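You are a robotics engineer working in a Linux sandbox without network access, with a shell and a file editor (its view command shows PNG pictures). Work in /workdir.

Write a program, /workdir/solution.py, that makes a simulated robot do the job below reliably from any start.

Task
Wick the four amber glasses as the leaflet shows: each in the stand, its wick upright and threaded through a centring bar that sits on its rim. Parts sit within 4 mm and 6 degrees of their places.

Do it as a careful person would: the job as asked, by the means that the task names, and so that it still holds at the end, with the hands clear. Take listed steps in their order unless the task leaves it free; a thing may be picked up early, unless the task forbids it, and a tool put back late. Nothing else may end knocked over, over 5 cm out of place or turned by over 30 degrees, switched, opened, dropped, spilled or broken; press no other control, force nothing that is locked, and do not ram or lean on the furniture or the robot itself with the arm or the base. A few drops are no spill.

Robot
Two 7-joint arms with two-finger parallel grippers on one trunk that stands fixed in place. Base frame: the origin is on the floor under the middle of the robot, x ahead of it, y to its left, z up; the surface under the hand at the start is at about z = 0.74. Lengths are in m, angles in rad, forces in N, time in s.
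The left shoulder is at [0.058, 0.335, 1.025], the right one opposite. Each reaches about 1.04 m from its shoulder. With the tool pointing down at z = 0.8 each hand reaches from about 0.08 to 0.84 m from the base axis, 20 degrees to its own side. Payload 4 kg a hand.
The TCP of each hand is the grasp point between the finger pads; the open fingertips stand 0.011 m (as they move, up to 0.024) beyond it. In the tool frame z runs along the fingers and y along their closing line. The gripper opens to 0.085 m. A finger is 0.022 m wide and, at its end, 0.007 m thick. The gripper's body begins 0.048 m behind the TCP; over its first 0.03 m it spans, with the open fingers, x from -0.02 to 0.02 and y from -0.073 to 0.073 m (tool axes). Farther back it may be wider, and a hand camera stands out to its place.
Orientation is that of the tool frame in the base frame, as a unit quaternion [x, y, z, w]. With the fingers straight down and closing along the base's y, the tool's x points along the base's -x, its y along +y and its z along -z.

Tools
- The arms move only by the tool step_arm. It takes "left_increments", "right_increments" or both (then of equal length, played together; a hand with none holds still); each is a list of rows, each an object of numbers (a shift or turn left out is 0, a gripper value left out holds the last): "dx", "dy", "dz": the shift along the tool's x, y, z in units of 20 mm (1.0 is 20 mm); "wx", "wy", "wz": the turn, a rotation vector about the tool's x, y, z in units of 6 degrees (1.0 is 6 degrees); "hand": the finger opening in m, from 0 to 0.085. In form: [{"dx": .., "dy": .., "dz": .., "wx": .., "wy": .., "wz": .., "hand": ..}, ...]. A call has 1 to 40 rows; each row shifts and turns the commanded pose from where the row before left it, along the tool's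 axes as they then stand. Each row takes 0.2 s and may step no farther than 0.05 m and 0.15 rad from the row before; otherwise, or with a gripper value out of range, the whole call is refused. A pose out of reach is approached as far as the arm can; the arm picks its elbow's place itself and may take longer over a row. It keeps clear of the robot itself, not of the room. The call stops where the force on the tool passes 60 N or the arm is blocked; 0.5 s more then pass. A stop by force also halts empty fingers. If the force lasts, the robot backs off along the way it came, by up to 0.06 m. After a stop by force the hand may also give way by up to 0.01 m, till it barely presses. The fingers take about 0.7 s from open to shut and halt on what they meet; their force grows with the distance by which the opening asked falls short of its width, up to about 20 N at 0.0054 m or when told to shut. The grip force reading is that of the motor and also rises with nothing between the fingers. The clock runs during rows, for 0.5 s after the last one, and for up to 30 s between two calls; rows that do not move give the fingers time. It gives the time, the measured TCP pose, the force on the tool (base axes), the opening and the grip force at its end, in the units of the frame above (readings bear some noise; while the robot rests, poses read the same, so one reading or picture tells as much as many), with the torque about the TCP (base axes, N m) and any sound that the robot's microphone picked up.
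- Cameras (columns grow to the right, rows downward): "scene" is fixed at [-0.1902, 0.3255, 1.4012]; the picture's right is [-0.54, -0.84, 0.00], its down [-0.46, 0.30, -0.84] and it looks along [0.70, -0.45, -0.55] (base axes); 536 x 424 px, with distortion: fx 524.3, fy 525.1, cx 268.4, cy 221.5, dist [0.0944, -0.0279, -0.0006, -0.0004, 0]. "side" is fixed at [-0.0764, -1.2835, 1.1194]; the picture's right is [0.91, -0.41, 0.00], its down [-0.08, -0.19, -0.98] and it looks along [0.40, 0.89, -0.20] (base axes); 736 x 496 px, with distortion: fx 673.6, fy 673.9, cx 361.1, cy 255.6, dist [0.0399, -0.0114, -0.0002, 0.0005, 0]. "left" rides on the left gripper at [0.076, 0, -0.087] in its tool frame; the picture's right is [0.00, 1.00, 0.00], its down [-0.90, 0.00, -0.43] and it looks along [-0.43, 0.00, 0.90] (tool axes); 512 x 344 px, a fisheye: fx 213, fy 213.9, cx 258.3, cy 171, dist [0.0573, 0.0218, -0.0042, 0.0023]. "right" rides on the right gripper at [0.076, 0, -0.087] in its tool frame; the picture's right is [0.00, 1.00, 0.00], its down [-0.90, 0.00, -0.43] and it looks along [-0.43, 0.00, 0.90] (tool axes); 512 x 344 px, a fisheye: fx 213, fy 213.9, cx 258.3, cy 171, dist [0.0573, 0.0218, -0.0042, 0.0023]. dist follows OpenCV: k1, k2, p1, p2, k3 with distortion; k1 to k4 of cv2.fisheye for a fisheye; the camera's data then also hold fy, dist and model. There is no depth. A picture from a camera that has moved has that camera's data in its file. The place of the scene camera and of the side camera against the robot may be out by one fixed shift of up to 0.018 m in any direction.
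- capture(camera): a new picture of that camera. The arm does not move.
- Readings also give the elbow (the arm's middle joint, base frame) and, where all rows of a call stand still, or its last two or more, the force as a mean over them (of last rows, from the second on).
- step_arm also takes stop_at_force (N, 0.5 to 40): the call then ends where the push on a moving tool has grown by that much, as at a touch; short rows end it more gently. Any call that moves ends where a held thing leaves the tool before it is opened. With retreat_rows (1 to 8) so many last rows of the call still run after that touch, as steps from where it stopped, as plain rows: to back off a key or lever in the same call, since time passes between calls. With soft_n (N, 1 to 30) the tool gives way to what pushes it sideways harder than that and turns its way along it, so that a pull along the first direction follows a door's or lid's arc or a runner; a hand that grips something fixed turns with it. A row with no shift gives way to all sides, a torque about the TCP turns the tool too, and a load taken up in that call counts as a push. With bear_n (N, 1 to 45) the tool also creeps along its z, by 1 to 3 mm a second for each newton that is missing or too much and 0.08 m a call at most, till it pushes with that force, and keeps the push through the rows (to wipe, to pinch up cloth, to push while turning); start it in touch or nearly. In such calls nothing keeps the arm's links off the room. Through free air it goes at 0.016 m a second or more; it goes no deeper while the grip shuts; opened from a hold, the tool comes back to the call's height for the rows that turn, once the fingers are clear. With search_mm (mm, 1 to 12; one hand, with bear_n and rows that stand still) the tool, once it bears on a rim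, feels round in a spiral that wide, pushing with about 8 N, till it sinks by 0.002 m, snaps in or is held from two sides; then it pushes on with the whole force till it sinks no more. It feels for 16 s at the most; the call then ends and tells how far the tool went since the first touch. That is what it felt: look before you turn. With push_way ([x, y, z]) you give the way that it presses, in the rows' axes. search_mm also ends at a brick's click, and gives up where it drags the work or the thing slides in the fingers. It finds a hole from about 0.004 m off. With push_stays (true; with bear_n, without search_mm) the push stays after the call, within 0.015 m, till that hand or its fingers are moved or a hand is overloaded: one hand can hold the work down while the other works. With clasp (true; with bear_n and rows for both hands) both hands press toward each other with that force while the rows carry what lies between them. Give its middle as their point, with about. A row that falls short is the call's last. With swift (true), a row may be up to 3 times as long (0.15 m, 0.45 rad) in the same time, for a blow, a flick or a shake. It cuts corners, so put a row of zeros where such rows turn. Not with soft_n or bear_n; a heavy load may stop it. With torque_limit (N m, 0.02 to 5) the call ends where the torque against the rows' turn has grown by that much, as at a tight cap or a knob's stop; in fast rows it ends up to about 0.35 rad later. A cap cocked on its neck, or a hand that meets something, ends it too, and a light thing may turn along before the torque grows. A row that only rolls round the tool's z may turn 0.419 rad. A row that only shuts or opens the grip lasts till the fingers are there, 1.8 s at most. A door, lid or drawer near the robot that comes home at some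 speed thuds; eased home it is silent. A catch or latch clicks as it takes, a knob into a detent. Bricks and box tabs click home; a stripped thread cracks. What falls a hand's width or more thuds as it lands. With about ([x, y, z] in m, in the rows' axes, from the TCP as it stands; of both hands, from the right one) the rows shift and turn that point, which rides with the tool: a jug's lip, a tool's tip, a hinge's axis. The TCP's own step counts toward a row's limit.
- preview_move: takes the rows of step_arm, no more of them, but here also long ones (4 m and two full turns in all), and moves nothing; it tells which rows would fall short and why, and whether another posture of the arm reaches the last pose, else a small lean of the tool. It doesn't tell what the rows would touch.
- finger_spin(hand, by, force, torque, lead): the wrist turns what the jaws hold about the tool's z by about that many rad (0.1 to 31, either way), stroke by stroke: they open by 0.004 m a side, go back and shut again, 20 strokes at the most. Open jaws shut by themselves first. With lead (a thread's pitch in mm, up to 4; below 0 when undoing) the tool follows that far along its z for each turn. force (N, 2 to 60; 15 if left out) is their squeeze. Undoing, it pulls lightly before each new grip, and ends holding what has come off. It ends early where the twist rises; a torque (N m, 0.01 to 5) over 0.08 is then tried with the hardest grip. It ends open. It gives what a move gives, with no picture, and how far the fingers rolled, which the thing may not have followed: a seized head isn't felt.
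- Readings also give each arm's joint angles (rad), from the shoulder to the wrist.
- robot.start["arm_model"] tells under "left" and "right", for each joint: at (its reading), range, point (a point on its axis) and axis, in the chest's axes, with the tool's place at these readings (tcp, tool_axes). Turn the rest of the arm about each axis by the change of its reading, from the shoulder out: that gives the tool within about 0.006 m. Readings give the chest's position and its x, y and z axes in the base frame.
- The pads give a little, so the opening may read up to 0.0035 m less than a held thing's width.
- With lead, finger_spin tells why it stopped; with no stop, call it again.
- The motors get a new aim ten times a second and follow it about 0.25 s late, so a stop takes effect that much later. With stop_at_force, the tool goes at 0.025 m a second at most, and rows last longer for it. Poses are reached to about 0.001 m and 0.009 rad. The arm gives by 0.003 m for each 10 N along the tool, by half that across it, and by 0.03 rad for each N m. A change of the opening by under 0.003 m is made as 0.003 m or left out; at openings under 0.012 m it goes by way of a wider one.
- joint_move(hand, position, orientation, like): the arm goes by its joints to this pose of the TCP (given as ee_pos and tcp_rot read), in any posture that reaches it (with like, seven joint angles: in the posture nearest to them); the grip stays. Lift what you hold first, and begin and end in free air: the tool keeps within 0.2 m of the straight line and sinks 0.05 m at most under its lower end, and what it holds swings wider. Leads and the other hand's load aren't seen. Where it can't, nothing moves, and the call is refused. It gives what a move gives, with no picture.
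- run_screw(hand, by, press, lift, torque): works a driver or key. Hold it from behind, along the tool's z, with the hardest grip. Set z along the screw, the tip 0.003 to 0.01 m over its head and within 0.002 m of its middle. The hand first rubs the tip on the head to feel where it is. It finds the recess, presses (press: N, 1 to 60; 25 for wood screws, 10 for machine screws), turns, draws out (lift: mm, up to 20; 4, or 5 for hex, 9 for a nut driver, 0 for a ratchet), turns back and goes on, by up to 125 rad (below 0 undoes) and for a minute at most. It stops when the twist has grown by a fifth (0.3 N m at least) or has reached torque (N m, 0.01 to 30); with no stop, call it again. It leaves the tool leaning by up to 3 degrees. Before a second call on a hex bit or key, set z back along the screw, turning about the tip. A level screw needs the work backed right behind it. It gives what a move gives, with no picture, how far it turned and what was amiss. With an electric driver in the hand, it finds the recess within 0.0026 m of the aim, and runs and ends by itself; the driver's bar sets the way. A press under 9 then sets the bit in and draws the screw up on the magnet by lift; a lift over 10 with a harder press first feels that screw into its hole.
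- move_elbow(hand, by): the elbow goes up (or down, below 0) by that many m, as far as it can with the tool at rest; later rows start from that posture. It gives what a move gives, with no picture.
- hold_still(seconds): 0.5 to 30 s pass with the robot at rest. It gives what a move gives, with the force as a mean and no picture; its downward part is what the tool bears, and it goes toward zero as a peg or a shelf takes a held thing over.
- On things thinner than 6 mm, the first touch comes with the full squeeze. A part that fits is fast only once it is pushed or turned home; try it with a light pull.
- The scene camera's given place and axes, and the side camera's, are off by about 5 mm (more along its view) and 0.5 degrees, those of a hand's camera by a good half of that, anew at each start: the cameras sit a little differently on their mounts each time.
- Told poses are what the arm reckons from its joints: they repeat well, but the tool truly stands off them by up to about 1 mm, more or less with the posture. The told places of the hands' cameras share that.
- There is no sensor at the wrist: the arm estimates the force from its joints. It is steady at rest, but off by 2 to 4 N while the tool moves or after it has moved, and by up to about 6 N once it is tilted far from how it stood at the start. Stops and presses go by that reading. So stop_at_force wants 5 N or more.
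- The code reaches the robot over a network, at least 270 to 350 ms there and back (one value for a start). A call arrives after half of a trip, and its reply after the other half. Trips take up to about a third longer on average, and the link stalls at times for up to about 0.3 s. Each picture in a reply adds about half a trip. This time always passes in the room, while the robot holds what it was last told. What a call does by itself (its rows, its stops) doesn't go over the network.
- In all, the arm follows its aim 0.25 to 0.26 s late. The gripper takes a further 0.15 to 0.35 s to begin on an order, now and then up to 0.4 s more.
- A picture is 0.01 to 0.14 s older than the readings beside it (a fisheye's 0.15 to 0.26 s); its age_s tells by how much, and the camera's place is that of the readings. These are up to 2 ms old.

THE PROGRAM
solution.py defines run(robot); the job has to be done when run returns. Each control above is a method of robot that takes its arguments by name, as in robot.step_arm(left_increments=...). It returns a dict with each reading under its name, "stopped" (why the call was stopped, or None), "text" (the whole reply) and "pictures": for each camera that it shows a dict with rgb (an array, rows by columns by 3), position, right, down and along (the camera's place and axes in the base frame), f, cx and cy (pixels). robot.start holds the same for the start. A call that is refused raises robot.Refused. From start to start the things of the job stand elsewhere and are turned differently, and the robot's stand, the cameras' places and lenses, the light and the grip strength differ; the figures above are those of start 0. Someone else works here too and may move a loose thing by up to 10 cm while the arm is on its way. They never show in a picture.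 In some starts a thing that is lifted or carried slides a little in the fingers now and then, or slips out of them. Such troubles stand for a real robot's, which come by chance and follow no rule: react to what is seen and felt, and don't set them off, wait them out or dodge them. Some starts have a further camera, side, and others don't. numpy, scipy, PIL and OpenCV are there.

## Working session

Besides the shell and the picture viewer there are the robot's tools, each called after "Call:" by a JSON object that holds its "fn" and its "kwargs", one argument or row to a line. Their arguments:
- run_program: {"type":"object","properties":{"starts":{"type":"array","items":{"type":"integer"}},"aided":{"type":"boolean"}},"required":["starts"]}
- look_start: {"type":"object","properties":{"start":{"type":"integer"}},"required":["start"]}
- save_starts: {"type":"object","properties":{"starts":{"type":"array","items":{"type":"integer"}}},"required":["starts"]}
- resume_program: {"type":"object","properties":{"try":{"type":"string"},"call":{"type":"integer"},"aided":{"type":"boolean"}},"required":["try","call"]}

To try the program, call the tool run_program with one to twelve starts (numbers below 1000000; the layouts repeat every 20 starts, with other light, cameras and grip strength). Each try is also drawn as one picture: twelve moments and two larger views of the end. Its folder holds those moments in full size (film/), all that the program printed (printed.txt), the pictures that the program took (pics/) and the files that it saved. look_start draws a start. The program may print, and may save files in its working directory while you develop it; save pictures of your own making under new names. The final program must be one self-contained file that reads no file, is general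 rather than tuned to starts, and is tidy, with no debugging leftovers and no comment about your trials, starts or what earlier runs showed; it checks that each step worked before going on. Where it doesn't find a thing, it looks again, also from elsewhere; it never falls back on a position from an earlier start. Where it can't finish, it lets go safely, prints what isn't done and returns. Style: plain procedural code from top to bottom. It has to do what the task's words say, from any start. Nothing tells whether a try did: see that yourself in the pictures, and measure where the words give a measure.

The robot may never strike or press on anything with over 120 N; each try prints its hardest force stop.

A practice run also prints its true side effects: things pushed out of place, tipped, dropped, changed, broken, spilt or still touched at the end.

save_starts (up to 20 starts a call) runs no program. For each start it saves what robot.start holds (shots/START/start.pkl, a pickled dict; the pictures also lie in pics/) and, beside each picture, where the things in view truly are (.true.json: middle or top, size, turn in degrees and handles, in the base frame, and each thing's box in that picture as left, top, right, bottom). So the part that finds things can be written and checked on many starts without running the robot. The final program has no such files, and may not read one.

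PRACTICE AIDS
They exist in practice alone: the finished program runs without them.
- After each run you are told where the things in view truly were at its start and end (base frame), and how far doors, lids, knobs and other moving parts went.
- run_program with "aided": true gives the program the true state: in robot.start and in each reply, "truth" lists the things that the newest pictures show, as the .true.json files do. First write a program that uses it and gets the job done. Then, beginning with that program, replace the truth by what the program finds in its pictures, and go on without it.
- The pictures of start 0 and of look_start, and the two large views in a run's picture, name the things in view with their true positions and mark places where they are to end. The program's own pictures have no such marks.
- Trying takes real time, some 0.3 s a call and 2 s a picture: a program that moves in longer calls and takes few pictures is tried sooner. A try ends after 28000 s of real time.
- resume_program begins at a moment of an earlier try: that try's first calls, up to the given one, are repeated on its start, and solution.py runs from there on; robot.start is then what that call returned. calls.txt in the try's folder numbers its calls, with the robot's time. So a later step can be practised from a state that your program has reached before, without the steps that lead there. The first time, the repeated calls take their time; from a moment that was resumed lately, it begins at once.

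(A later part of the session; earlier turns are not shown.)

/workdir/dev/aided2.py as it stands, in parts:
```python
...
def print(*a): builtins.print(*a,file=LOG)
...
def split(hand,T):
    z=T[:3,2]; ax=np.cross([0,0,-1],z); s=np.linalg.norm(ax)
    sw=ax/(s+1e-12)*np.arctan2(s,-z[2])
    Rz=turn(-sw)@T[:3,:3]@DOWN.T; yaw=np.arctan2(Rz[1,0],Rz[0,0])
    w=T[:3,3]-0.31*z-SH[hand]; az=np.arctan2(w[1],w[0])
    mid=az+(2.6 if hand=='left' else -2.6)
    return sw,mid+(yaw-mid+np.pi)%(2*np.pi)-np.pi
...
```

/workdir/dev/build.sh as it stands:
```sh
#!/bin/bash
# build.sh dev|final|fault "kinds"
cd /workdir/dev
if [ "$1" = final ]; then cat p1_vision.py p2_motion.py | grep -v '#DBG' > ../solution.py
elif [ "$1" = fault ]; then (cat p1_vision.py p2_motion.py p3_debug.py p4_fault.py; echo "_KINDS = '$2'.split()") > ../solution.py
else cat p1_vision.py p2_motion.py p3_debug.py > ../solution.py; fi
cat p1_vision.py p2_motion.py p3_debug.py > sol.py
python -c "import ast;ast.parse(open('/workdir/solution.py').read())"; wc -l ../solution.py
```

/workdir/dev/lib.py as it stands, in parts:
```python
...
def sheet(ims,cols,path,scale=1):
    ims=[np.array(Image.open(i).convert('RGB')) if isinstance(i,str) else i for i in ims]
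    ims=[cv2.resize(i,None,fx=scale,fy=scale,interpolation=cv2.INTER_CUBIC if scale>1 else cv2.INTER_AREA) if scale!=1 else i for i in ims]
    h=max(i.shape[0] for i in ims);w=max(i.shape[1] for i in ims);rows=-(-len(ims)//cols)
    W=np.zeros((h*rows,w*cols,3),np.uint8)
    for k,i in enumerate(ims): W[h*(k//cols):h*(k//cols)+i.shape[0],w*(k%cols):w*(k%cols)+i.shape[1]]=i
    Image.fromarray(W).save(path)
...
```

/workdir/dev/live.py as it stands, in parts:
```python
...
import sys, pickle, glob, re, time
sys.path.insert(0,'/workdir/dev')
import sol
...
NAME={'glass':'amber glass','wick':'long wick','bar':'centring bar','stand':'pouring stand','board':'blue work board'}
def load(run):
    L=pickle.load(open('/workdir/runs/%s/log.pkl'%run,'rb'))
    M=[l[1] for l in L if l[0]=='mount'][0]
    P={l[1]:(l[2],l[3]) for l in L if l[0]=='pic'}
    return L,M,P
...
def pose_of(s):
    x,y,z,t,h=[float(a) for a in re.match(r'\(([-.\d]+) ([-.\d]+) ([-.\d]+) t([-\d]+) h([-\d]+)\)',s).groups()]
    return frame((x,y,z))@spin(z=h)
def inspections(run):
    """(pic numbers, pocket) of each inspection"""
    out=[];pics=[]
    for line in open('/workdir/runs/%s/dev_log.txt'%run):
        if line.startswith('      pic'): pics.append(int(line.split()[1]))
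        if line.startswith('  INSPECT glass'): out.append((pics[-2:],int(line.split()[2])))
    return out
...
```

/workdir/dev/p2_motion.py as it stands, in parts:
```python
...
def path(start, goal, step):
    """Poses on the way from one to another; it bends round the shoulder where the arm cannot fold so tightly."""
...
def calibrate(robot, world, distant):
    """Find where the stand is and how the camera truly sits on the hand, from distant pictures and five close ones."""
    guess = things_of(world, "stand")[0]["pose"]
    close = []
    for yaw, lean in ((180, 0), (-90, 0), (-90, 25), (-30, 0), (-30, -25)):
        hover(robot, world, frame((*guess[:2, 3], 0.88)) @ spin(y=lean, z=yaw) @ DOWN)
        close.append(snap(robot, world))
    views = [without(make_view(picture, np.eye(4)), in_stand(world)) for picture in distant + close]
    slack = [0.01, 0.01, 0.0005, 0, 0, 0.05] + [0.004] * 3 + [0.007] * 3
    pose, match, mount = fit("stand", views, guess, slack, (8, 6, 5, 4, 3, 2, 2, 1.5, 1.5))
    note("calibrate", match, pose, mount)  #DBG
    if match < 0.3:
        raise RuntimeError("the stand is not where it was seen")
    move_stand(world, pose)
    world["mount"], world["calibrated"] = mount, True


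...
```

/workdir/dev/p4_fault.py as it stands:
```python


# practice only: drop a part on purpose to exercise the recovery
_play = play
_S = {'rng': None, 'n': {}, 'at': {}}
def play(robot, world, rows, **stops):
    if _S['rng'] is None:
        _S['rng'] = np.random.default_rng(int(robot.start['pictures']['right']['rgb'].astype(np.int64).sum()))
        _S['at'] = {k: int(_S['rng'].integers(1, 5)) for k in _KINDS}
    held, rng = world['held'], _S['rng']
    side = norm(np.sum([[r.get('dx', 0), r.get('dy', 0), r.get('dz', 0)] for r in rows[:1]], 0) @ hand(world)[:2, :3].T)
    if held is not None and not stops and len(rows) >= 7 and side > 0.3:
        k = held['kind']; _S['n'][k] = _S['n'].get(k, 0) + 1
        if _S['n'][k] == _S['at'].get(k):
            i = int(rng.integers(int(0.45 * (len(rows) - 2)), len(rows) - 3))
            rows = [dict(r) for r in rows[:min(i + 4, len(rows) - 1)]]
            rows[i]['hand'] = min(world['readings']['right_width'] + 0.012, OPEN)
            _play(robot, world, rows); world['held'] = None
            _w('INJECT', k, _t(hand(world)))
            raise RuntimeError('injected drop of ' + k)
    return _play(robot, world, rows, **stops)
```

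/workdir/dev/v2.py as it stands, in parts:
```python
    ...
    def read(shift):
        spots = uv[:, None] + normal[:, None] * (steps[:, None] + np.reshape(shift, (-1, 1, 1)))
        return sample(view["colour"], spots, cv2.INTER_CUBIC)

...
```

```bash
cd /workdir; cp dev/p1_vision.py dev/p1_v30.py; cp dev/p2_motion.py dev/p2_v30.py; cat > /tmp/a7.py <<'E'
import re,sys,glob,numpy as np
for f in sorted(glob.glob('/workdir/runs/%s_*/dev_log.txt'%sys.argv[1])):
    L=open(f).read().split('\n'); cal=None; offs=[]; el=[]; bad=0; last=None
    for i,l in enumerate(L):
        if l.startswith('CAL'): cal=np.array(re.search(r'\(([-.\d]+) ([-.\d]+)',l).groups(),float); c=l
        if l.startswith('      stand') and L[i-1].startswith('  INSPECT'):
            offs.append(np.linalg.norm(np.array(re.search(r'\(([-.\d]+) ([-.\d]+)',l).groups(),float)-cal)*1e3)
        if l.startswith('   ELBOW'):
            a,b=L[i-1],L[i+1]
            pa,pb=(np.array(re.search(r'\(([-.\d]+) ([-.\d]+) ([-.\d]+)',x).groups(),float) for x in (a,b))
            qa,qb=(np.array(re.search(r'q \[(.*?)\]',x).group(1).split(),float) for x in (a,b))
            el.append((np.linalg.norm(pa-pb)*1e3,abs(qa[2]),abs(qb[2]),abs(qb[4]), '{' in b))
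        bad+='BAD' in l
    el=np.array(el)
    print(f.split('/')[3],'cal',c[4:8],'maxoff %.1f'%max(offs),'elbows',len(el),'shift max %.1f'%el[:,0].max(),'q3 before max %.1f after max %.1f q5 %.1f'%(el[:,1].max(),el[:,2].max(),el[:,3].max()),'extras',int(el[:,4].sum()),'BAD',bad)
E
python /tmp/a7.py 040; grep -B12 "did not close" runs/040_start193/dev_log.txt runs/038_start310/dev_log.txt | cut -c1-230
```

```text
040_start193 cal 0.73 maxoff 0.9 elbows 6 shift max 1.0 q3 before max 0.7 after max 0.4 q5 0.5 extras 6 BAD 0
040_start235 cal 0.70 maxoff 1.0 elbows 5 shift max 0.5 q3 before max 1.0 after max 0.6 q5 0.3 extras 5 BAD 2
040_start243 cal 0.69 maxoff 0.6 elbows 4 shift max 0.8 q3 before max 0.8 after max 0.4 q5 0.3 extras 4 BAD 0
040_start244 cal 0.70 maxoff 0.9 elbows 8 shift max 0.8 q3 before max 1.0 after max 0.5 q5 0.4 extras 8 BAD 3
040_start298 cal 0.75 maxoff 0.6 elbows 9 shift max 1.1 q3 before max 0.9 after max 0.5 q5 0.3 extras 9 BAD 0
040_start303 cal 0.75 maxoff 0.6 elbows 7 shift max 1.3 q3 before max 0.8 after max 0.4 q5 0.4 extras 7 BAD 2
040_start307 cal 0.75 maxoff 0.6 elbows 4 shift max 1.0 q3 before max 0.8 after max 0.6 q5 0.3 extras 4 BAD 0
040_start313 cal 0.76 maxoff 0.6 elbows 6 shift max 0.7 q3 before max 0.9 after max 0.5 q5 0.5 extras 6 BAD 1
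040_start314 cal 0.75 maxoff 0.6 elbows 3 shift max 0.6 q3 before max 0.7 after max 0.5 q5 0.4 extras 3 BAD 0
040_start318 cal 0.75 maxoff 0.6 elbows 6 shift max 0.5 q3 before max 0.8 after max 0.5 q5 0.3 extras 6 BAD 0
040_start338 cal 0.68 maxoff 1.2 elbows 9 shift max 1.3 q3 before max 0.8 after max 0.5 q5 0.3 extras 9 BAD 2
040_start339 cal 0.74 maxoff 0.7 elbows 8 shift max 0.5 q3 before max 1.2 after max 0.6 q5 0.4 extras 8 BAD 1
runs/040_start193/dev_log.txt-      stand 0.63 (0.5679 -0.1705 0.7630 t0 h90)
runs/040_start193/dev_log.txt-FILL bar 0 bar (0.6516 -0.4742 0.7575 t1 h132) cpu 77
runs/040_start193/dev_log.txt-   m230 0 (0.6315 -0.4692 0.8655 yaw-138 lean15) err [ 0.   0.3 -1.3] w 0.0851 F [-0.5, -0.6, 2.2] q [-0.2  0.7  0.1  1.6 -0.1  0.7  1.1] t562 
runs/040_start193/dev_log.txt-      pic 231
runs/040_start193/dev_log.txt-   m232 0 (0.6510 -0.4743 0.8383 yaw-48 lean0) err [-0.6 -0.1  0.8] w 0.0851 F [-2.9, -1.1, 0.5] q [-0.4  0.9 -0.3  1.1  0.3  1.1  2.4] t567 
runs/040_start193/dev_log.txt-      pic 233
runs/040_start193/dev_log.txt-      settle bar 1.04/0.81/t1 0.80/0.61/t55 0.80/0.65/t175
runs/040_start193/dev_log.txt-  CLOSE bar 0.81 0.82 (0.6521 -0.4748 0.7566 t1 h133)
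runs/040_start193/dev_log.txt-  PLAN 1.20 (0.6494 -0.4718 0.7781 yaw-47 lean12) 0.016
runs/040_start193/dev_log.txt-   m234 0 (0.6502 -0.4717 0.8100 yaw-47 lean12) err [ 0.8  0.1 -0.1] w 0.0304 F [-2.3, -0.6, 2.4] q [-0.3  0.8 -0.2  1.4  0.4  0.8  2.2] t570 
runs/040_start193/dev_log.txt-   m235 0 (0.6490 -0.4715 0.7774 yaw-47 lean12) err [-0.4  0.3 -0.7] w 0.0304 F [-2.8, 0.2, 2.1] q [-0.3  0.9 -0.2  1.4  0.4  0.7  2.2] t573 
runs/040_start193/dev_log.txt-   m236 0 (0.6490 -0.4715 0.7776 yaw-47 lean12) err  w 0.0084 F [-2.8, 0.1, 2.0] q [-0.3  0.9 -0.2  1.4  0.4  0.7  2.2] t574 
runs/040_start193/dev_log.txt:TROUBLE the fingers did not close on the bar
--
runs/038_start310/dev_log.txt-      stand 0.66 (0.4672 -0.1703 0.7626 t0 h90)
runs/038_start310/dev_log.txt-FILL bar 3 bar (0.2830 -0.1758 0.7553 t2 h116) cpu 56
runs/038_start310/dev_log.txt-   m170 12 (0.2996 -0.1649 0.8322 yaw-154 lean15) err [-0.3 -1.  -0.4] w 0.0851 F [-0.1, -1.6, -0.2] q [ 0.3  0.5 -0.4  2.1  0.3  0.9 -0.5] t422 
runs/038_start310/dev_log.txt-      pic 171
runs/038_start310/dev_log.txt-   m172 14 (0.2998 -0.1626 0.8320 yaw-65 lean15) err [-0.1  1.3 -0.6] w 0.0851 F [-0.5, -2.3, 1.6] q [-0.   0.7 -0.9  2.   0.6  1.   0.8] t427 
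runs/038_start310/dev_log.txt-      pic 173
runs/038_start310/dev_log.txt-      settle bar 0.97/0.74/t1 0.72/0.53/t56 0.71/0.56/t178
runs/038_start310/dev_log.txt-  CLOSE bar 0.74 0.78 (0.2826 -0.1759 0.7557 t1 h112)
runs/038_start310/dev_log.txt-  PLAN 1.18 (0.2811 -0.1721 0.7772 yaw-68 lean12) 0.016
runs/038_start310/dev_log.txt-   m174 6 (0.2809 -0.1725 0.8091 yaw-68 lean12) err [-0.2 -0.4 -0.1] w 0.0301 F [0.3, 0.5, 0.1] q [ 0.3  0.6 -0.7  2.3  0.9  0.7  0.2] t430 
runs/038_start310/dev_log.txt-   m175 9 (0.2809 -0.1721 0.7766 yaw-68 lean12) err [-0.2  0.  -0.6] w 0.0301 F [0.5, -0.2, -0.8] q [ 0.4  0.6 -0.6  2.3  1.   0.6  0.1] t433 
runs/038_start310/dev_log.txt-   m176 3 (0.2811 -0.1721 0.7768 yaw-68 lean12) err  w 0.0083 F [0.6, -0.2, -0.9] q [ 0.4  0.6 -0.6  2.3  1.   0.6  0.1] t435 
runs/038_start310/dev_log.txt:TROUBLE the fingers did not close on the bar
```

```bash
cd /workdir && export OMP_NUM_THREADS=1 && grep -h -A1 ELBOW runs/040_start338/dev_log.txt | grep '{' | cut -c1-260 | head -3; cat > /tmp/a8.py <<'E'
import sys; sys.path.insert(0,'/workdir/dev')
from live import *
for run in sys.argv[1:]:
    L,M,P=load(run)
    lines=open('/workdir/runs/%s/dev_log.txt'%run).read().split('\n')
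    pics=[(i,int(l.split()[1])) for i,l in enumerate(lines) if l.startswith('      pic')]
    for i,l in enumerate(lines):
        if l.startswith('TROUBLE') and ('not where' in l or 'not close' in l):
            f=[x for x in lines[:i] if x.startswith('FILL')][-1]; kind=f.split()[3]; p=pose_of(f[f.index('('):f.index(')')+1])[:3,3]
            def near(ks):
                T={tuple(t['centre']) for k in ks for t in P[k][1] if t['name']==NAME[kind]}
                return min(norm(np.array(c)-p) for c in T)*1e3
            print(run,l,'| nearest true',kind,'at survey %.0f mm, afterwards %.0f mm'%(near([k for j,k in pics][:6]),near([k for j,k in pics if j>i][:6])))
E
python /tmp/a8.py 040_start338 040_start193 040_start318 040_start307 038_start310 038_start338; grep -h BAD runs/040_start*/dev_log.txt | cut -c1-150
```

```text
   m18 0 (0.4684 -0.1654 0.8804 yaw-90 lean0) err  w 0.0853 F [0.3, 1.8, 0.7] q [ 0.2  0.5 -0.2  1.8  0.2  0.9  1. ] t45 {'right hand out of reach, approached as far as the arm can': 'row 1'}
   m33 0 (0.5000 -0.5195 0.9807 yaw-180 lean0) err  w 0.0853 F [-0.6, -0.2, 0.1] q [-0.1  0.5  0.5  1.5 -0.2  1.2  0.6] t87 {'right hand out of reach, approached as far as the arm can': 'row 1'}
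   m100 0 (0.3558 0.1412 0.8557 yaw-0 lean1) err  w 0.0853 F [-1.8, 0.7, 1.2] q [ 1.   0.8  0.   1.4 -0.   1.   2.2] t243 {'right hand out of reach, approached as far as the arm can': 'row 1'}
040_start338 TROUBLE a glass is not where it was seen | nearest true glass at survey 1 mm, afterwards 87 mm
040_start193 TROUBLE the fingers did not close on the bar | nearest true bar at survey 2 mm, afterwards 56 mm
040_start318 TROUBLE a glass is not where it was seen | nearest true glass at survey 1 mm, afterwards 55 mm
040_start307 TROUBLE a glass is not where it was seen | nearest true glass at survey 1 mm, afterwards 72 mm
038_start310 TROUBLE the fingers did not close on the bar | nearest true bar at survey 1 mm, afterwards 72 mm
038_start338 TROUBLE a glass is not where it was seen | nearest true glass at survey 3 mm, afterwards 59 mm
038_start338 TROUBLE the stand is not where it was seen | nearest true bar at survey 209 mm, afterwards 2 mm
038_start338 TROUBLE the stand is not where it was seen | nearest true bar at survey 209 mm, afterwards 2 mm
038_start338 TROUBLE the stand is not where it was seen | nearest true bar at survey 209 mm, afterwards 2 mm
038_start338 TROUBLE the stand is not where it was seen | nearest true bar at survey 209 mm, afterwards 2 mm
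  INSPECT wick 3 0.36 (0.4550 -0.0340 0.8154 t15 h90) off [ 12.7 -20.2   1.3] t14.9 h-89.9 BAD
  INSPECT wick 3 0.78 (0.4689 -0.0524 0.8138 t1 h180) off [-1.5 -2.  -0.2] t0.8 h-0.0 BAD
  INSPECT wick 2 0.43 (0.4997 -0.0617 0.8162 t15 h90) off [ 18.  -18.9   2.1] t14.7 h-90.4 BAD
  INSPECT wick 2 0.72 (0.5199 -0.0825 0.8153 t1 h-180) off [-1.9  1.9  1.2] t0.7 h0.0 BAD
  INSPECT wick 2 0.75 (0.5197 -0.0823 0.8145 t1 h-180) off [-1.6  1.7  0.4] t0.7 h0.0 BAD
  INSPECT wick 2 0.87 (0.5669 -0.1334 0.8141 t0 h-180) off [0.7 2.5 1.2] t0.3 h-0.0 BAD
  INSPECT wick 2 0.80 (0.5673 -0.1334 0.8137 t0 h-180) off [0.4 2.5 0.8] t0.3 h0.0 BAD
  INSPECT wick 3 0.39 (0.5575 -0.0322 0.8151 t19 h68) off [ 10.1 -20.9   1.9] t19.0 h-112.4 BAD
  INSPECT bar 3 0.69 (0.4663 -0.0515 0.8209 t2 h-180) off [ 1.2 -1.6 -0.5] t1.9 h0.5 BAD
  INSPECT bar 3 0.63 (0.4669 -0.0503 0.8229 t2 h-179) off [ 0.8 -2.3  1.5] t1.6 h1.3 BAD
  INSPECT wick 2 0.38 (0.4461 -0.1430 0.8153 t18 h180) off [20.9 11.4  2.1] t18.1 h-0.0 BAD
```

```bash
cd /workdir && dev/build.sh final && awk 'length>120' solution.py; grep -cE 'note\(|DBG|truth|open\(' solution.py; python -m pyflakes solution.py 2>&1 | head; cp solution.py dev/final_v30.py; diff dev/final_v29.py solution.py | grep -c '^[<>]'
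```

```text
1202 ../solution.py
0
python3.13: No module named pyflakes
34
```

Call:
{"fn": "run_program", "kwargs": {
  "starts": [340,341,342,343,344,345,346,347,348,349,350,351]
}}

```text
start 340: the program ran to its end; ended at 711 s after 306 calls; force stops 0; side effects: none; picture: runs/041_start340/film.png
truly, at the start (base frame, m): amber glass middle [0.473, 0.194, 0.777], turned -1.0 degrees; long wick middle [0.503, -0.385, 0.792], turned -90.0 degrees; centring bar middle [0.277, -0.189, 0.756], turned 134.0 degrees; amber glass middle [0.389, 0.103, 0.777], turned 70.0 degrees; long wick middle [0.503, -0.46, 0.792], turned -90.0 degrees; centring bar middle [0.418, -0.516, 0.756], turned -170.0 degrees; amber glass middle [0.329, -0.009, 0.777], turned 125.0 degrees; long wick middle [0.433, -0.385, 0.792], turned -90.0 degrees; centring bar middle [0.288, -0.247, 0.756], turned 13.0 degrees; amber glass middle [0.329, -0.107, 0.777], turned 54.0 degrees; long wick middle [0.433, -0.46, 0.792], turned -90.0 degrees; centring bar middle [0.342, -0.534, 0.756], turned -56.0 degrees; pouring stand middle [0.468, -0.17, 0.763], turned -90.0 degrees; blue work board middle [0.403, -0.17, 0.744], turned -90.0 degrees; candle batch leaflet middle [0.727, -0.193, 0.873], turned -87.0 degrees
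truly, at the end (base frame, m): amber glass middle [0.468, -0.052, 0.793], turned -46.0 degrees; long wick middle [0.469, -0.053, 0.814], turned -45.0 degrees; centring bar middle [0.467, -0.286, 0.822], turned -180.0 degrees; amber glass middle [0.468, -0.131, 0.793], turned 70.0 degrees; long wick middle [0.468, -0.209, 0.814], turned -90.0 degrees; centring bar middle [0.468, -0.131, 0.822], turned 0.0 degrees; amber glass middle [0.468, -0.209, 0.793], turned 80.0 degrees; long wick middle [0.468, -0.131, 0.814], turned -90.0 degrees; centring bar middle [0.468, -0.053, 0.822], turned -180.0 degrees; amber glass middle [0.467, -0.287, 0.793], turned 53.0 degrees; long wick middle [0.468, -0.286, 0.814], turned -90.0 degrees; centring bar middle [0.468, -0.208, 0.822], turned 0.0 degrees; pouring stand middle [0.468, -0.17, 0.763], turned -90.0 degrees; blue work board middle [0.403, -0.17, 0.744], turned -90.0 degrees; candle batch leaflet middle [0.727, -0.193, 0.873], turned -87.0 degrees
Looking again: a glass is not where it was seen
Not done: nothing

start 341: the program ran to its end; ended at 630 s after 266 calls; force stops 0; side effects: none; picture: runs/041_start341/film.png
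truly, at the start (base frame, m): amber glass middle [0.368, 0.133, 0.777], turned -4.0 degrees; long wick middle [0.553, -0.385, 0.792], turned -90.0 degrees; centring bar middle [0.423, -0.26, 0.756], turned -119.0 degrees; amber glass middle [0.405, 0.214, 0.777], turned -13.0 degrees; long wick middle [0.553, -0.46, 0.792], turned -90.0 degrees; centring bar middle [0.33, -0.449, 0.756], turned -55.0 degrees; amber glass middle [0.411, -0.016, 0.777], turned 14.0 degrees; long wick middle [0.483, -0.385, 0.792], turned -90.0 degrees; centring bar middle [0.32, -0.139, 0.756], turned -78.0 degrees; amber glass middle [0.57, 0.222, 0.777], turned -35.0 degrees; long wick middle [0.483, -0.46, 0.792], turned -90.0 degrees; centring bar middle [0.482, -0.515, 0.756], turned 83.0 degrees; pouring stand middle [0.518, -0.17, 0.763], turned -90.0 degrees; blue work board middle [0.453, -0.17, 0.744], turned -90.0 degrees; candle batch leaflet middle [0.756, -0.2, 0.873], turned -89.0 degrees
truly, at the end (base frame, m): amber glass middle [0.517, -0.209, 0.793], turned -4.0 degrees; long wick middle [0.519, -0.053, 0.814], turned -90.0 degrees; centring bar middle [0.519, -0.132, 0.822], turned 180.0 degrees; amber glass middle [0.519, -0.131, 0.793], turned -59.0 degrees; long wick middle [0.517, -0.209, 0.814], turned -90.0 degrees; centring bar middle [0.517, -0.287, 0.822], turned -180.0 degrees; amber glass middle [0.518, -0.286, 0.793], turned 45.0 degrees; long wick middle [0.519, -0.132, 0.814], turned -60.0 degrees; centring bar middle [0.519, -0.053, 0.822], turned 0.0 degrees; amber glass middle [0.519, -0.054, 0.793], turned 26.0 degrees; long wick middle [0.517, -0.286, 0.814], turned -75.0 degrees; centring bar middle [0.517, -0.209, 0.822], turned -179.0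 degrees; pouring stand middle [0.518, -0.17, 0.763], turned -90.0 degrees; blue work board middle [0.453, -0.17, 0.744], turned -90.0 degrees; candle batch leaflet middle [0.756, -0.2, 0.873], turned -89.0 degrees
Not done: nothing

start 342: the program ran to its end; ended at 682 s after 301 calls; force stops 0; side effects: none; picture: runs/041_start342/film.png
truly, at the start (base frame, m): amber glass middle [0.577, 0.1, 0.777], turned 96.0 degrees; long wick middle [0.553, -0.385, 0.792], turned -90.0 degrees; centring bar middle [0.36, -0.111, 0.756], turned 167.0 degrees; amber glass middle [0.45, 0.229, 0.777], turned -169.0 degrees; long wick middle [0.553, -0.46, 0.792], turned -90.0 degrees; centring bar middle [0.619, -0.504, 0.752], turned -55.0 degrees; amber glass middle [0.421, -0.011, 0.777], turned 93.0 degrees; long wick middle [0.483, -0.385, 0.792], turned -90.0 degrees; centring bar middle [0.342, -0.5, 0.756], turned 98.0 degrees; amber glass middle [0.384, 0.069, 0.777], turned 5.0 degrees; long wick middle [0.483, -0.46, 0.792], turned -90.0 degrees; centring bar middle [0.423, -0.489, 0.756], turned -92.0 degrees; pouring stand middle [0.518, -0.17, 0.763], turned -90.0 degrees; blue work board middle [0.453, -0.17, 0.744], turned -90.0 degrees; candle batch leaflet middle [0.776, -0.149, 0.873], turned -95.0 degrees
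truly, at the end (base frame, m): amber glass middle [0.518, -0.131, 0.793], turned 95.0 degrees; long wick middle [0.518, -0.132, 0.814], turned -90.0 degrees; centring bar middle [0.516, -0.053, 0.822], turned 180.0 degrees; amber glass middle [0.517, -0.054, 0.793], turned -124.0 degrees; long wick middle [0.519, -0.287, 0.814], turned -30.0 degrees; centring bar middle [0.519, -0.287, 0.822], turned 0.0 degrees; amber glass middle [0.519, -0.288, 0.793], turned 93.0 degrees; long wick middle [0.516, -0.054, 0.814], turned -90.0 degrees; centring bar middle [0.519, -0.209, 0.822], turned 0.0 degrees; amber glass middle [0.518, -0.21, 0.793], turned 8.0 degrees; long wick middle [0.518, -0.209, 0.814], turned -90.0 degrees; centring bar middle [0.519, -0.132, 0.822], turned 180.0 degrees; pouring stand middle [0.518, -0.17, 0.763], turned -90.0 degrees; blue work board middle [0.453, -0.17, 0.744], turned -90.0 degrees; candle batch leaflet middle [0.776, -0.149, 0.873], turned -95.0 degrees
Looking again: stopped in row 7 (right hand): the held thing left the tool; the commanded pose is now the measured one
Not done: nothing

start 343: the program ran to its end; ended at 623 s after 262 calls; force stops 0; side effects: none; picture: runs/041_start343/film.png
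truly, at the start (base frame, m): amber glass middle [0.472, 0.213, 0.777], turned 51.0 degrees; long wick middle [0.603, -0.385, 0.792], turned -90.0 degrees; centring bar middle [0.42, -0.261, 0.756], turned -54.0 degrees; amber glass middle [0.415, 0.118, 0.777], turned 76.0 degrees; long wick middle [0.603, -0.46, 0.792], turned -90.0 degrees; centring bar middle [0.382, -0.145, 0.756], turned 93.0 degrees; amber glass middle [0.464, -0.143, 0.777], turned 131.0 degrees; long wick middle [0.533, -0.385, 0.792], turned -90.0 degrees; centring bar middle [0.399, -0.542, 0.756], turned -80.0 degrees; amber glass middle [0.418, -0.042, 0.777], turned -133.0 degrees; long wick middle [0.533, -0.46, 0.792], turned -90.0 degrees; centring bar middle [0.67, -0.491, 0.752], turned 135.0 degrees; blue work board middle [0.503, -0.17, 0.744], turned -90.0 degrees; pouring stand middle [0.568, -0.17, 0.763], turned -90.0 degrees
truly, at the end (base frame, m): amber glass middle [0.568, -0.054, 0.793], turned 96.0 degrees; long wick middle [0.567, -0.054, 0.814], turned -90.0 degrees; centring bar middle [0.568, -0.13, 0.822], turned -180.0 degrees; amber glass middle [0.568, -0.13, 0.793], turned 31.0 degrees; long wick middle [0.568, -0.287, 0.814], turned -90.0 degrees; centring bar middle [0.568, -0.054, 0.822], turned 0.0 degrees; amber glass middle [0.568, -0.288, 0.793], turned 132.0 degrees; long wick middle [0.568, -0.13, 0.814], turned -60.0 degrees; centring bar middle [0.568, -0.209, 0.822], turned 180.0 degrees; amber glass middle [0.568, -0.209, 0.793], turned -133.0 degrees; long wick middle [0.569, -0.209, 0.814], turned -90.0 degrees; centring bar middle [0.569, -0.288, 0.822], turned -180.0 degrees; pouring stand middle [0.568, -0.17, 0.763], turned -90.0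 degrees; blue work board middle [0.503, -0.17, 0.744], turned -90.0 degrees; candle batch leaflet middle [0.824, -0.205, 0.873], turned -93.0 degrees
Not done: nothing

start 344: the program ran to its end; ended at 675 s after 298 calls; force stops 0; side effects: none; picture: runs/041_start344/film.png
truly, at the start (base frame, m): amber glass middle [0.46, 0.215, 0.777], turned -177.0 degrees; long wick middle [0.553, -0.335, 0.792], turned -90.0 degrees; centring bar middle [0.409, -0.207, 0.756], turned -144.0 degrees; amber glass middle [0.553, 0.267, 0.777], turned -52.0 degrees; long wick middle [0.553, -0.41, 0.792], turned -90.0 degrees; centring bar middle [0.4, -0.144, 0.756], turned 158.0 degrees; amber glass middle [0.418, 0.124, 0.777], turned 139.0 degrees; long wick middle [0.483, -0.335, 0.792], turned -90.0 degrees; centring bar middle [0.359, -0.083, 0.756], turned 165.0 degrees; amber glass middle [0.537, 0.175, 0.777], turned -18.0 degrees; long wick middle [0.483, -0.41, 0.792], turned -90.0 degrees; centring bar middle [0.418, -0.451, 0.756], turned -68.0 degrees; pouring stand middle [0.518, -0.12, 0.763], turned -90.0 degrees; blue work board middle [0.453, -0.12, 0.744], turned -90.0 degrees; candle batch leaflet middle [0.758, -0.073, 0.873], turned -88.0 degrees
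truly, at the end (base frame, m): amber glass middle [0.518, -0.08, 0.793], turned 143.0 degrees; long wick middle [0.517, -0.003, 0.814], turned -120.0 degrees; centring bar middle [0.519, -0.159, 0.822], turned -180.0 degrees; amber glass middle [0.517, -0.003, 0.793], turned -68.0 degrees; long wick middle [0.518, -0.237, 0.814], turned -90.0 degrees; centring bar middle [0.517, -0.08, 0.822], turned -180.0 degrees; amber glass middle [0.518, -0.237, 0.793], turned 140.0 degrees; long wick middle [0.517, -0.081, 0.814], turned -91.0 degrees; centring bar middle [0.517, -0.002, 0.822], turned 180.0 degrees; amber glass middle [0.519, -0.158, 0.793], turned -18.0 degrees; long wick middle [0.518, -0.159, 0.814], turned -60.0 degrees; centring bar middle [0.519, -0.237, 0.822], turned 180.0 degrees; pouring stand middle [0.518, -0.12, 0.763], turned -90.0 degrees; blue work board middle [0.453, -0.12, 0.744], turned -90.0 degrees; candle batch leaflet middle [0.758, -0.073, 0.873], turned -88.0 degrees
Looking again: a glass is not where it was seen
Not done: nothing

start 345: the program ran to its end; ended at 641 s after 266 calls; force stops 0; side effects: none; picture: runs/041_start345/film.png
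truly, at the start (base frame, m): amber glass middle [0.542, 0.106, 0.777], turned 125.0 degrees; long wick middle [0.503, -0.385, 0.792], turned -90.0 degrees; centring bar middle [0.51, -0.546, 0.756], turned -29.0 degrees; amber glass middle [0.463, 0.199, 0.777], turned -117.0 degrees; long wick middle [0.503, -0.46, 0.792], turned -90.0 degrees; centring bar middle [0.468, -0.425, 0.756], turned 89.0 degrees; amber glass middle [0.277, -0.114, 0.777], turned 162.0 degrees; long wick middle [0.433, -0.385, 0.792], turned -90.0 degrees; centring bar middle [0.287, -0.363, 0.756], turned -149.0 degrees; amber glass middle [0.335, 0.07, 0.777], turned 45.0 degrees; long wick middle [0.433, -0.46, 0.792], turned -90.0 degrees; centring bar middle [0.363, -0.507, 0.756], turned -42.0 degrees; pouring stand middle [0.468, -0.17, 0.763], turned -90.0 degrees; blue work board middle [0.403, -0.17, 0.744], turned -90.0 degrees; candle batch leaflet middle [0.726, -0.14, 0.873], turned -92.0 degrees
truly, at the end (base frame, m): amber glass middle [0.467, -0.131, 0.793], turned 111.0 degrees; long wick middle [0.468, -0.132, 0.814], turned -90.0 degrees; centring bar middle [0.468, -0.287, 0.822], turned -180.0 degrees; amber glass middle [0.468, -0.052, 0.793], turned -161.0 degrees; long wick middle [0.469, -0.209, 0.814], turned -75.0 degrees; centring bar middle [0.468, -0.052, 0.822], turned 0.0 degrees; amber glass middle [0.468, -0.287, 0.793], turned 163.0 degrees; long wick middle [0.468, -0.052, 0.814], turned -90.0 degrees; centring bar middle [0.468, -0.131, 0.822], turned -180.0 degrees; amber glass middle [0.468, -0.208, 0.793], turned 45.0 degrees; long wick middle [0.468, -0.287, 0.814], turned -90.0 degrees; centring bar middle [0.469, -0.208, 0.822],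 turned 180.0 degrees; pouring stand middle [0.468, -0.17, 0.763], turned -90.0 degrees; blue work board middle [0.403, -0.17, 0.744], turned -90.0 degrees; candle batch leaflet middle [0.726, -0.14, 0.873], turned -92.0 degrees
Not done: nothing

start 346: the program ran to its end; ended at 793 s after 342 calls; force stops 0; side effects: none; picture: runs/041_start346/film.png
truly, at the start (base frame, m): amber glass middle [0.314, -0.169, 0.777], turned -108.0 degrees; long wick middle [0.503, -0.385, 0.792], turned -90.0 degrees; centring bar middle [0.366, -0.401, 0.756], turned -99.0 degrees; amber glass middle [0.418, 0.215, 0.777], turned 18.0 degrees; long wick middle [0.503, -0.46, 0.792], turned -90.0 degrees; centring bar middle [0.272, -0.366, 0.756], turned 19.0 degrees; amber glass middle [0.47, 0.054, 0.777], turned 71.0 degrees; long wick middle [0.433, -0.385, 0.792], turned -90.0 degrees; centring bar middle [0.561, -0.535, 0.756], turned 95.0 degrees; amber glass middle [0.337, 0.084, 0.777], turned 17.0 degrees; long wick middle [0.433, -0.46, 0.792], turned -90.0 degrees; centring bar middle [0.311, -0.466, 0.756], turned -128.0 degrees; pouring stand middle [0.468, -0.17, 0.763], turned -90.0 degrees; candle batch leaflet middle [0.711, -0.222, 0.873], turned -81.0 degrees; blue work board middle [0.403, -0.17, 0.744], turned -90.0 degrees
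truly, at the end (base frame, m): amber glass middle [0.467, -0.288, 0.793], turned -107.0 degrees; long wick middle [0.468, -0.132, 0.814], turned -59.0 degrees; centring bar middle [0.468, -0.054, 0.822], turned 0.0 degrees; amber glass middle [0.468, -0.053, 0.793], turned 18.0 degrees; long wick middle [0.468, -0.288, 0.814], turned -115.0 degrees; centring bar middle [0.468, -0.209, 0.822], turned 0.0 degrees; amber glass middle [0.468, -0.21, 0.793], turned 76.0 degrees; long wick middle [0.468, -0.053, 0.814], turned -90.0 degrees; centring bar middle [0.467, -0.288, 0.822], turned 180.0 degrees; amber glass middle [0.468, -0.131, 0.793], turned 62.0 degrees; long wick middle [0.467, -0.21, 0.814], turned -90.0 degrees; centring bar middle [0.469, -0.131, 0.822], turned 179.0 degrees; pouring stand middle [0.468, -0.17, 0.763], turned -90.0 degrees; blue work board middle [0.403, -0.17, 0.744], turned -90.0 degrees; candle batch leaflet middle [0.711, -0.222, 0.873], turned -81.0 degrees
Looking again: the glass is not seen between the fingers
Not done: nothing

start 347: the program ran to its end; ended at 639 s after 265 calls; force stops 0; side effects: none; picture: runs/041_start347/film.png
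truly, at the start (base frame, m): amber glass middle [0.374, 0.109, 0.777], turned -110.0 degrees; long wick middle [0.503, -0.385, 0.792], turned -90.0 degrees; centring bar middle [0.262, -0.347, 0.756], turned -39.0 degrees; amber glass middle [0.575, 0.141, 0.774], turned 81.0 degrees; long wick middle [0.503, -0.46, 0.792], turned -90.0 degrees; centring bar middle [0.246, -0.165, 0.756], turned -72.0 degrees; amber glass middle [0.487, 0.177, 0.777], turned 15.0 degrees; long wick middle [0.433, -0.385, 0.792], turned -90.0 degrees; centring bar middle [0.367, -0.451, 0.756], turned -145.0 degrees; amber glass middle [0.343, -0.087, 0.777], turned -15.0 degrees; long wick middle [0.433, -0.46, 0.792], turned -90.0 degrees; centring bar middle [0.367, -0.538, 0.756], turned 37.0 degrees; pouring stand middle [0.468, -0.17, 0.763], turned -90.0 degrees; blue work board middle [0.403, -0.17, 0.744], turned -90.0 degrees; candle batch leaflet middle [0.699, -0.235, 0.873], turned -91.0 degrees
truly, at the end (base frame, m): amber glass middle [0.468, -0.208, 0.793], turned -110.0 degrees; long wick middle [0.466, -0.052, 0.814], turned -90.0 degrees; centring bar middle [0.468, -0.287, 0.822], turned 180.0 degrees; amber glass middle [0.467, -0.052, 0.793], turned 16.0 degrees; long wick middle [0.468, -0.288, 0.814], turned -90.0 degrees; centring bar middle [0.466, -0.052, 0.822], turned 0.0 degrees; amber glass middle [0.468, -0.131, 0.793], turned 60.0 degrees; long wick middle [0.468, -0.132, 0.814], turned -90.0 degrees; centring bar middle [0.468, -0.132, 0.822], turned 0.0 degrees; amber glass middle [0.468, -0.288, 0.793], turned -15.0 degrees; long wick middle [0.468, -0.209, 0.814], turned -90.0 degrees; centring bar middle [0.468, -0.208, 0.822], turned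 0.0 degrees; pouring stand middle [0.468, -0.17, 0.763], turned -90.0 degrees; blue work board middle [0.403, -0.17, 0.744], turned -90.0 degrees; candle batch leaflet middle [0.699, -0.235, 0.873], turned -91.0 degrees
Not done: nothing

start 348: the program ran to its end; ended at 609 s after 269 calls; force stops 0; side effects: none; picture: runs/041_start348/film.png
truly, at the start (base frame, m): amber glass middle [0.299, 0.137, 0.777], turned -29.0 degrees; long wick middle [0.503, -0.385, 0.792], turned -90.0 degrees; centring bar middle [0.276, -0.27, 0.756], turned -168.0 degrees; amber glass middle [0.431, 0.193, 0.777], turned -152.0 degrees; long wick middle [0.503, -0.46, 0.792], turned -90.0 degrees; centring bar middle [0.266, -0.07, 0.756], turned 157.0 degrees; amber glass middle [0.299, -0.003, 0.777], turned 170.0 degrees; long wick middle [0.433, -0.385, 0.792], turned -90.0 degrees; centring bar middle [0.297, -0.406, 0.756], turned 24.0 degrees; amber glass middle [0.347, -0.113, 0.777], turned -54.0 degrees; long wick middle [0.433, -0.46, 0.792], turned -90.0 degrees; centring bar middle [0.322, -0.554, 0.756], turned -113.0 degrees; pouring stand middle [0.468, -0.17, 0.763], turned -90.0 degrees; blue work board middle [0.403, -0.17, 0.744], turned -90.0 degrees; candle batch leaflet middle [0.688, -0.13, 0.873], turned -90.0 degrees
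truly, at the end (base frame, m): amber glass middle [0.468, -0.13, 0.793], turned -75.0 degrees; long wick middle [0.468, -0.13, 0.814], turned -91.0 degrees; centring bar middle [0.469, -0.131, 0.822], turned 179.0 degrees; amber glass middle [0.468, -0.054, 0.793], turned -152.0 degrees; long wick middle [0.469, -0.209, 0.814], turned -90.0 degrees; centring bar middle [0.468, -0.053, 0.822], turned 0.0 degrees; amber glass middle [0.469, -0.208, 0.793], turned 170.0 degrees; long wick middle [0.469, -0.053, 0.814], turned -90.0 degrees; centring bar middle [0.469, -0.208, 0.822], turned 1.0 degrees; amber glass middle [0.468, -0.287, 0.793], turned -55.0 degrees; long wick middle [0.468, -0.287, 0.814], turned -90.0 degrees; centring bar middle [0.468, -0.288, 0.822], turned 180.0 degrees; pouring stand middle [0.468, -0.17, 0.763], turned -90.0 degrees; blue work board middle [0.403, -0.17, 0.744], turned -90.0 degrees; candle batch leaflet middle [0.688, -0.13, 0.873], turned -90.0 degrees
Not done: nothing

start 349: the program ran to its end; ended at 622 s after 264 calls; force stops 0; side effects: none; picture: runs/041_start349/film.png
truly, at the start (base frame, m): amber glass middle [0.285, 0.009, 0.777], turned 44.0 degrees; long wick middle [0.503, -0.385, 0.792], turned -90.0 degrees; centring bar middle [0.322, -0.217, 0.756], turned -100.0 degrees; amber glass middle [0.527, 0.188, 0.777], turned 135.0 degrees; long wick middle [0.503, -0.46, 0.792], turned -90.0 degrees; centring bar middle [0.555, -0.525, 0.756], turned -78.0 degrees; amber glass middle [0.509, 0.049, 0.777], turned -92.0 degrees; long wick middle [0.433, -0.385, 0.792], turned -90.0 degrees; centring bar middle [0.249, -0.404, 0.756], turned -113.0 degrees; amber glass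 middle [0.317, 0.185, 0.777], turned -151.0 degrees; long wick middle [0.433, -0.46, 0.792], turned -90.0 degrees; centring bar middle [0.45, -0.544, 0.756], turned 105.0 degrees; pouring stand middle [0.468, -0.17, 0.763], turned -90.0 degrees; candle batch leaflet middle [0.71, -0.141, 0.873], turned -86.0 degrees; blue work board middle [0.403, -0.17, 0.744], turned -90.0 degrees
truly, at the end (base frame, m): amber glass middle [0.468, -0.208, 0.793], turned 44.0 degrees; long wick middle [0.468, -0.053, 0.814], turned -66.0 degrees; centring bar middle [0.468, -0.054, 0.822], turned -179.0 degrees; amber glass middle [0.468, -0.053, 0.793], turned 135.0 degrees; long wick middle [0.467, -0.208, 0.814], turned -90.0 degrees; centring bar middle [0.468, -0.208, 0.822], turned 180.0 degrees; amber glass middle [0.468, -0.286, 0.793], turned -92.0 degrees; long wick middle [0.468, -0.132, 0.814], turned -90.0 degrees; centring bar middle [0.469, -0.288, 0.822], turned -180.0 degrees; amber glass middle [0.468, -0.132, 0.793], turned -106.0 degrees; long wick middle [0.468, -0.288, 0.814], turned -75.0 degrees; centring bar middle [0.468, -0.131, 0.822], turned 0.0 degrees; pouring stand middle [0.468, -0.17, 0.763], turned -90.0 degrees; blue work board middle [0.403, -0.17, 0.744], turned -90.0 degrees; candle batch leaflet middle [0.71, -0.141, 0.873], turned -86.0 degrees
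Not done: nothing

start 350: the program ran to its end; ended at 676 s after 290 calls; force stops 0; side effects: none; picture: runs/041_start350/film.png
truly, at the start (base frame, m): amber glass middle [0.358, -0.141, 0.777], turned 94.0 degrees; long wick middle [0.503, -0.385, 0.792], turned -90.0 degrees; centring bar middle [0.319, -0.282, 0.756], turned 137.0 degrees; amber glass middle [0.512, 0.073, 0.777], turned -168.0 degrees; long wick middle [0.503, -0.46, 0.792], turned -90.0 degrees; centring bar middle [0.568, -0.459, 0.752], turned 46.0 degrees; amber glass middle [0.322, -0.03, 0.777], turned -121.0 degrees; long wick middle [0.433, -0.385, 0.792], turned -90.0 degrees; centring bar middle [0.262, -0.301, 0.756], turned -104.0 degrees; amber glass middle [0.444, 0.194, 0.777], turned 76.0 degrees; long wick middle [0.433, -0.46, 0.792], turned -90.0 degrees; centring bar middle [0.283, -0.175, 0.756], turned -67.0 degrees; pouring stand middle [0.468, -0.17, 0.763], turned -90.0 degrees; candle batch leaflet middle [0.705, -0.195, 0.873], turned -85.0 degrees; blue work board middle [0.403, -0.17, 0.744], turned -90.0 degrees
truly, at the end (base frame, m): amber glass middle [0.468, -0.287, 0.793], turned 94.0 degrees; long wick middle [0.468, -0.131, 0.814], turned -90.0 degrees; centring bar middle [0.467, -0.131, 0.822], turned 0.0 degrees; amber glass middle [0.467, -0.131, 0.793], turned 148.0 degrees; long wick middle [0.468, -0.287, 0.814], turned -90.0 degrees; centring bar middle [0.467, -0.286, 0.822], turned 0.0 degrees; amber glass middle [0.468, -0.209, 0.793], turned -121.0 degrees; long wick middle [0.468, -0.053, 0.814], turned -90.0 degrees; centring bar middle [0.469, -0.207, 0.822], turned 180.0 degrees; amber glass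 middle [0.468, -0.054, 0.793], turned 76.0 degrees; long wick middle [0.469, -0.209, 0.814], turned -90.0 degrees; centring bar middle [0.468, -0.053, 0.822], turned 0.0 degrees; pouring stand middle [0.468, -0.17, 0.763], turned -90.0 degrees; blue work board middle [0.403, -0.17, 0.744], turned -90.0 degrees; candle batch leaflet middle [0.705, -0.195, 0.873], turned -85.0 degrees
Not done: nothing

start 351: the program ran to its end; ended at 677 s after 297 calls; force stops 0; side effects: none; picture: runs/041_start351/film.png
truly, at the start (base frame, m): amber glass middle [0.612, 0.108, 0.777], turned -77.0 degrees; long wick middle [0.603, -0.335, 0.792], turned -90.0 degrees; centring bar middle [0.442, 0.005, 0.756], turned -91.0 degrees; amber glass middle [0.349, -0.015, 0.777], turned -129.0 degrees; long wick middle [0.603, -0.41, 0.792], turned -90.0 degrees; centring bar middle [0.376, -0.472, 0.756], turned 0.0 degrees; amber glass middle [0.482, 0.268, 0.777], turned 133.0 degrees; long wick middle [0.533, -0.335, 0.792], turned -90.0 degrees; centring bar middle [0.395, -0.165, 0.756], turned -16.0 degrees; amber glass middle [0.449, 0.176, 0.777], turned -17.0 degrees; long wick middle [0.533, -0.41, 0.792], turned -90.0 degrees; centring bar middle [0.608, -0.508, 0.756], turned 121.0 degrees; pouring stand middle [0.568, -0.12, 0.763], turned -90.0 degrees; blue work board middle [0.503, -0.12, 0.744], turned -90.0 degrees; candle batch leaflet middle [0.805, -0.149, 0.873], turned -82.0 degrees
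truly, at the end (base frame, m): amber glass middle [0.568, -0.082, 0.793], turned -66.0 degrees; long wick middle [0.568, -0.003, 0.814], turned -90.0 degrees; centring bar middle [0.569, -0.003, 0.822], turned 0.0 degrees; amber glass middle [0.568, -0.236, 0.793], turned -129.0 degrees; long wick middle [0.568, -0.159, 0.814], turned -90.0 degrees; centring bar middle [0.569, -0.236, 0.822], turned -179.0 degrees; amber glass middle [0.568, -0.004, 0.793], turned 133.0 degrees; long wick middle [0.568, -0.082, 0.814], turned -90.0 degrees; centring bar middle [0.568, -0.081, 0.822], turned -1.0 degrees; amber glass middle [0.568, -0.159, 0.793], turned 10.0 degrees; long wick middle [0.568, -0.236, 0.814], turned -75.0 degrees; centring bar middle [0.569, -0.159, 0.822], turned 180.0 degrees; pouring stand middle [0.568, -0.12, 0.763], turned -90.0 degrees; blue work board middle [0.503, -0.12, 0.744], turned -90.0 degrees; candle batch leaflet middle [0.805, -0.149, 0.873], turned -82.0 degrees
Looking again: a glass is not where it was seen
Not done: nothing
```

```bash
cd /workdir; sed -n 24,130p runs/041_start346/calls.txt | awk '{printf "%s:%s ", $1, substr($4,1,4)}'; ls runs/041_start346/pics/*right.png | sed 's/.*\///;s/_right.png//' | head -50 | tr '\n' ' '; cat dev/lib.py | head -30
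```

```text
24:capt 25:step 26:capt 27:step 28:capt 29:step 30:capt 31:step 32:step 33:step 34:step 35:step 36:capt 37:step 38:step 39:step 40:step 41:step 42:capt 43:step 44:capt 45:step 46:capt 47:step 48:capt 49:step 50:step 51:step 52:step 53:step 54:capt 55:step 56:step 57:step 58:step 59:step 60:step 61:step 62:step 63:step 64:step 65:step 66:capt 67:step 68:capt 69:step 70:capt 71:step 72:capt 73:step 74:capt 75:step 76:capt 77:step 78:capt 79:step 80:capt 81:step 82:capt 83:step 84:capt 85:step 86:capt 87:step 88:capt 89:step 90:capt 91:step 92:move 93:capt 94:step 95:capt 96:step 97:capt 98:step 99:step 100:step 101:step 102:step 103:capt 104:step 105:step 106:step 107:step 108:step 109:capt 110:step 111:move 112:capt 113:step 114:capt 115:step 116:capt 117:step 118:step 119:step 120:step 121:step 122:capt 123:step 124:step 125:step 126:step 127:step 128:capt 129:step 130:capt 000 007 010 012 015 017 020 023 027 029 032 034 037 039 047 056 058 061 063 071 086 088 090 093 095 097 100 102 105 107 109 112 114 118 121 123 130 137 140 143 145 152 159 161 163 166 172 179 181 184 import numpy as np, cv2, json, pickle, glob
from PIL import Image
from scipy.spatial.transform import Rotation as Rot
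def load(path):
    p=json.load(open(path[:-4]+'.json')); p['rgb']=np.array(Image.open(path).convert('RGB'))
    for k in('position','right','down','along','dist'): p[k]=np.array(p[k],float)
    return p
def proj(p,X):
    X=np.asarray(X,float); R=np.array([p['right'],p['down'],p['along']]); c=(X-p['position'])@R.T
    if p['model']=='fisheye':
        r=np.hypot(c[...,0],c[...,1])+1e-12; t=np.arctan2(r,c[...,2]); k=p['dist']; t2=t*t
        d=t*(1+t2*(k[0]+t2*(k[1]+t2*(k[2]+t2*k[3]))))/r
        return np.stack([p['cx']+p['f']*d*c[...,0],p['cy']+p['fy']*d*c[...,1]],-1)
    x=c[...,0]/c[...,2];y=c[...,1]/c[...,2];k=p['dist'];r2=x*x+y*y;s=1+k[0]*r2+k[1]*r2*r2
    return np.stack([p['cx']+p['f']*(x*s+2*k[2]*x*y+k[3]*(r2+2*x*x)),p['cy']+p['fy']*(y*s+k[2]*(r2+2*y*y)+2*k[3]*x*y)],-1)
def ortho(p,x0,x1,y0,y1,z,res=0.0005):
    xs=np.arange(x1,x0,-res);ys=np.arange(y1,y0,-res)
    X=np.stack(np.broadcast_arrays(xs[:,None],ys[None,:],z),-1)
    uv=proj(p,X).astype(np.float32)
    return cv2.remap(p['rgb'],uv[...,0],uv[...,1],cv2.INTER_CUBIC)
def sheet(ims,cols,path,scale=1):
    ims=[np.array(Image.open(i).convert('RGB')) if isinstance(i,str) else i for i in ims]
    ims=[cv2.resize(i,None,fx=scale,fy=scale,interpolation=cv2.INTER_CUBIC if scale>1 else cv2.INTER_AREA) if scale!=1 else i for i in ims]
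    h=max(i.shape[0] for i in ims);w=max(i.shape[1] for i in ims);rows=-(-len(ims)//cols)
    W=np.zeros((h*rows,w*cols,3),np.uint8)
    for k,i in enumerate(ims): W[h*(k//cols):h*(k//cols)+i.shape[0],w*(k%cols):w*(k%cols)+i.shape[1]]=i
    Image.fromarray(W).save(path)
RUNS=sorted(glob.glob('/workdir/runs/005_start0')+glob.glob('/workdir/runs/006_*')+glob.glob('/workdir/runs/007_*'),key=lambda r:int(r.split('start')[1]))
def logof(r): return pickle.load(open(r+'/log.pkl','rb'))
```

```bash
cd /workdir && python - <<'E'
import sys; sys.path.insert(0,'dev')
from lib import sheet
d='runs/041_start346/pics/'
sheet([d+'%03d_right.png'%k for k in (47,63,71,130)],2,'/tmp/s.png',1.5)
E
sed -n 48,66p runs/041_start346/calls.txt
```

```text
48 119.9 s capture
49 121.8 s step_arm
50 125.3 s step_arm
51 127.9 s step_arm
52 129.9 s step_arm
53 133.2 s step_arm
54 133.5 s capture
55 135.7 s step_arm
56 139.2 s step_arm
57 140.7 s step_arm
58 142.0 s step_arm
59 143.4 s step_arm
60 144.8 s step_arm
61 146.2 s step_arm
62 148.1 s step_arm
63 149.9 s step_arm
64 152.0 s step_arm
65 157.3 s step_arm
66 157.7 s capture
```

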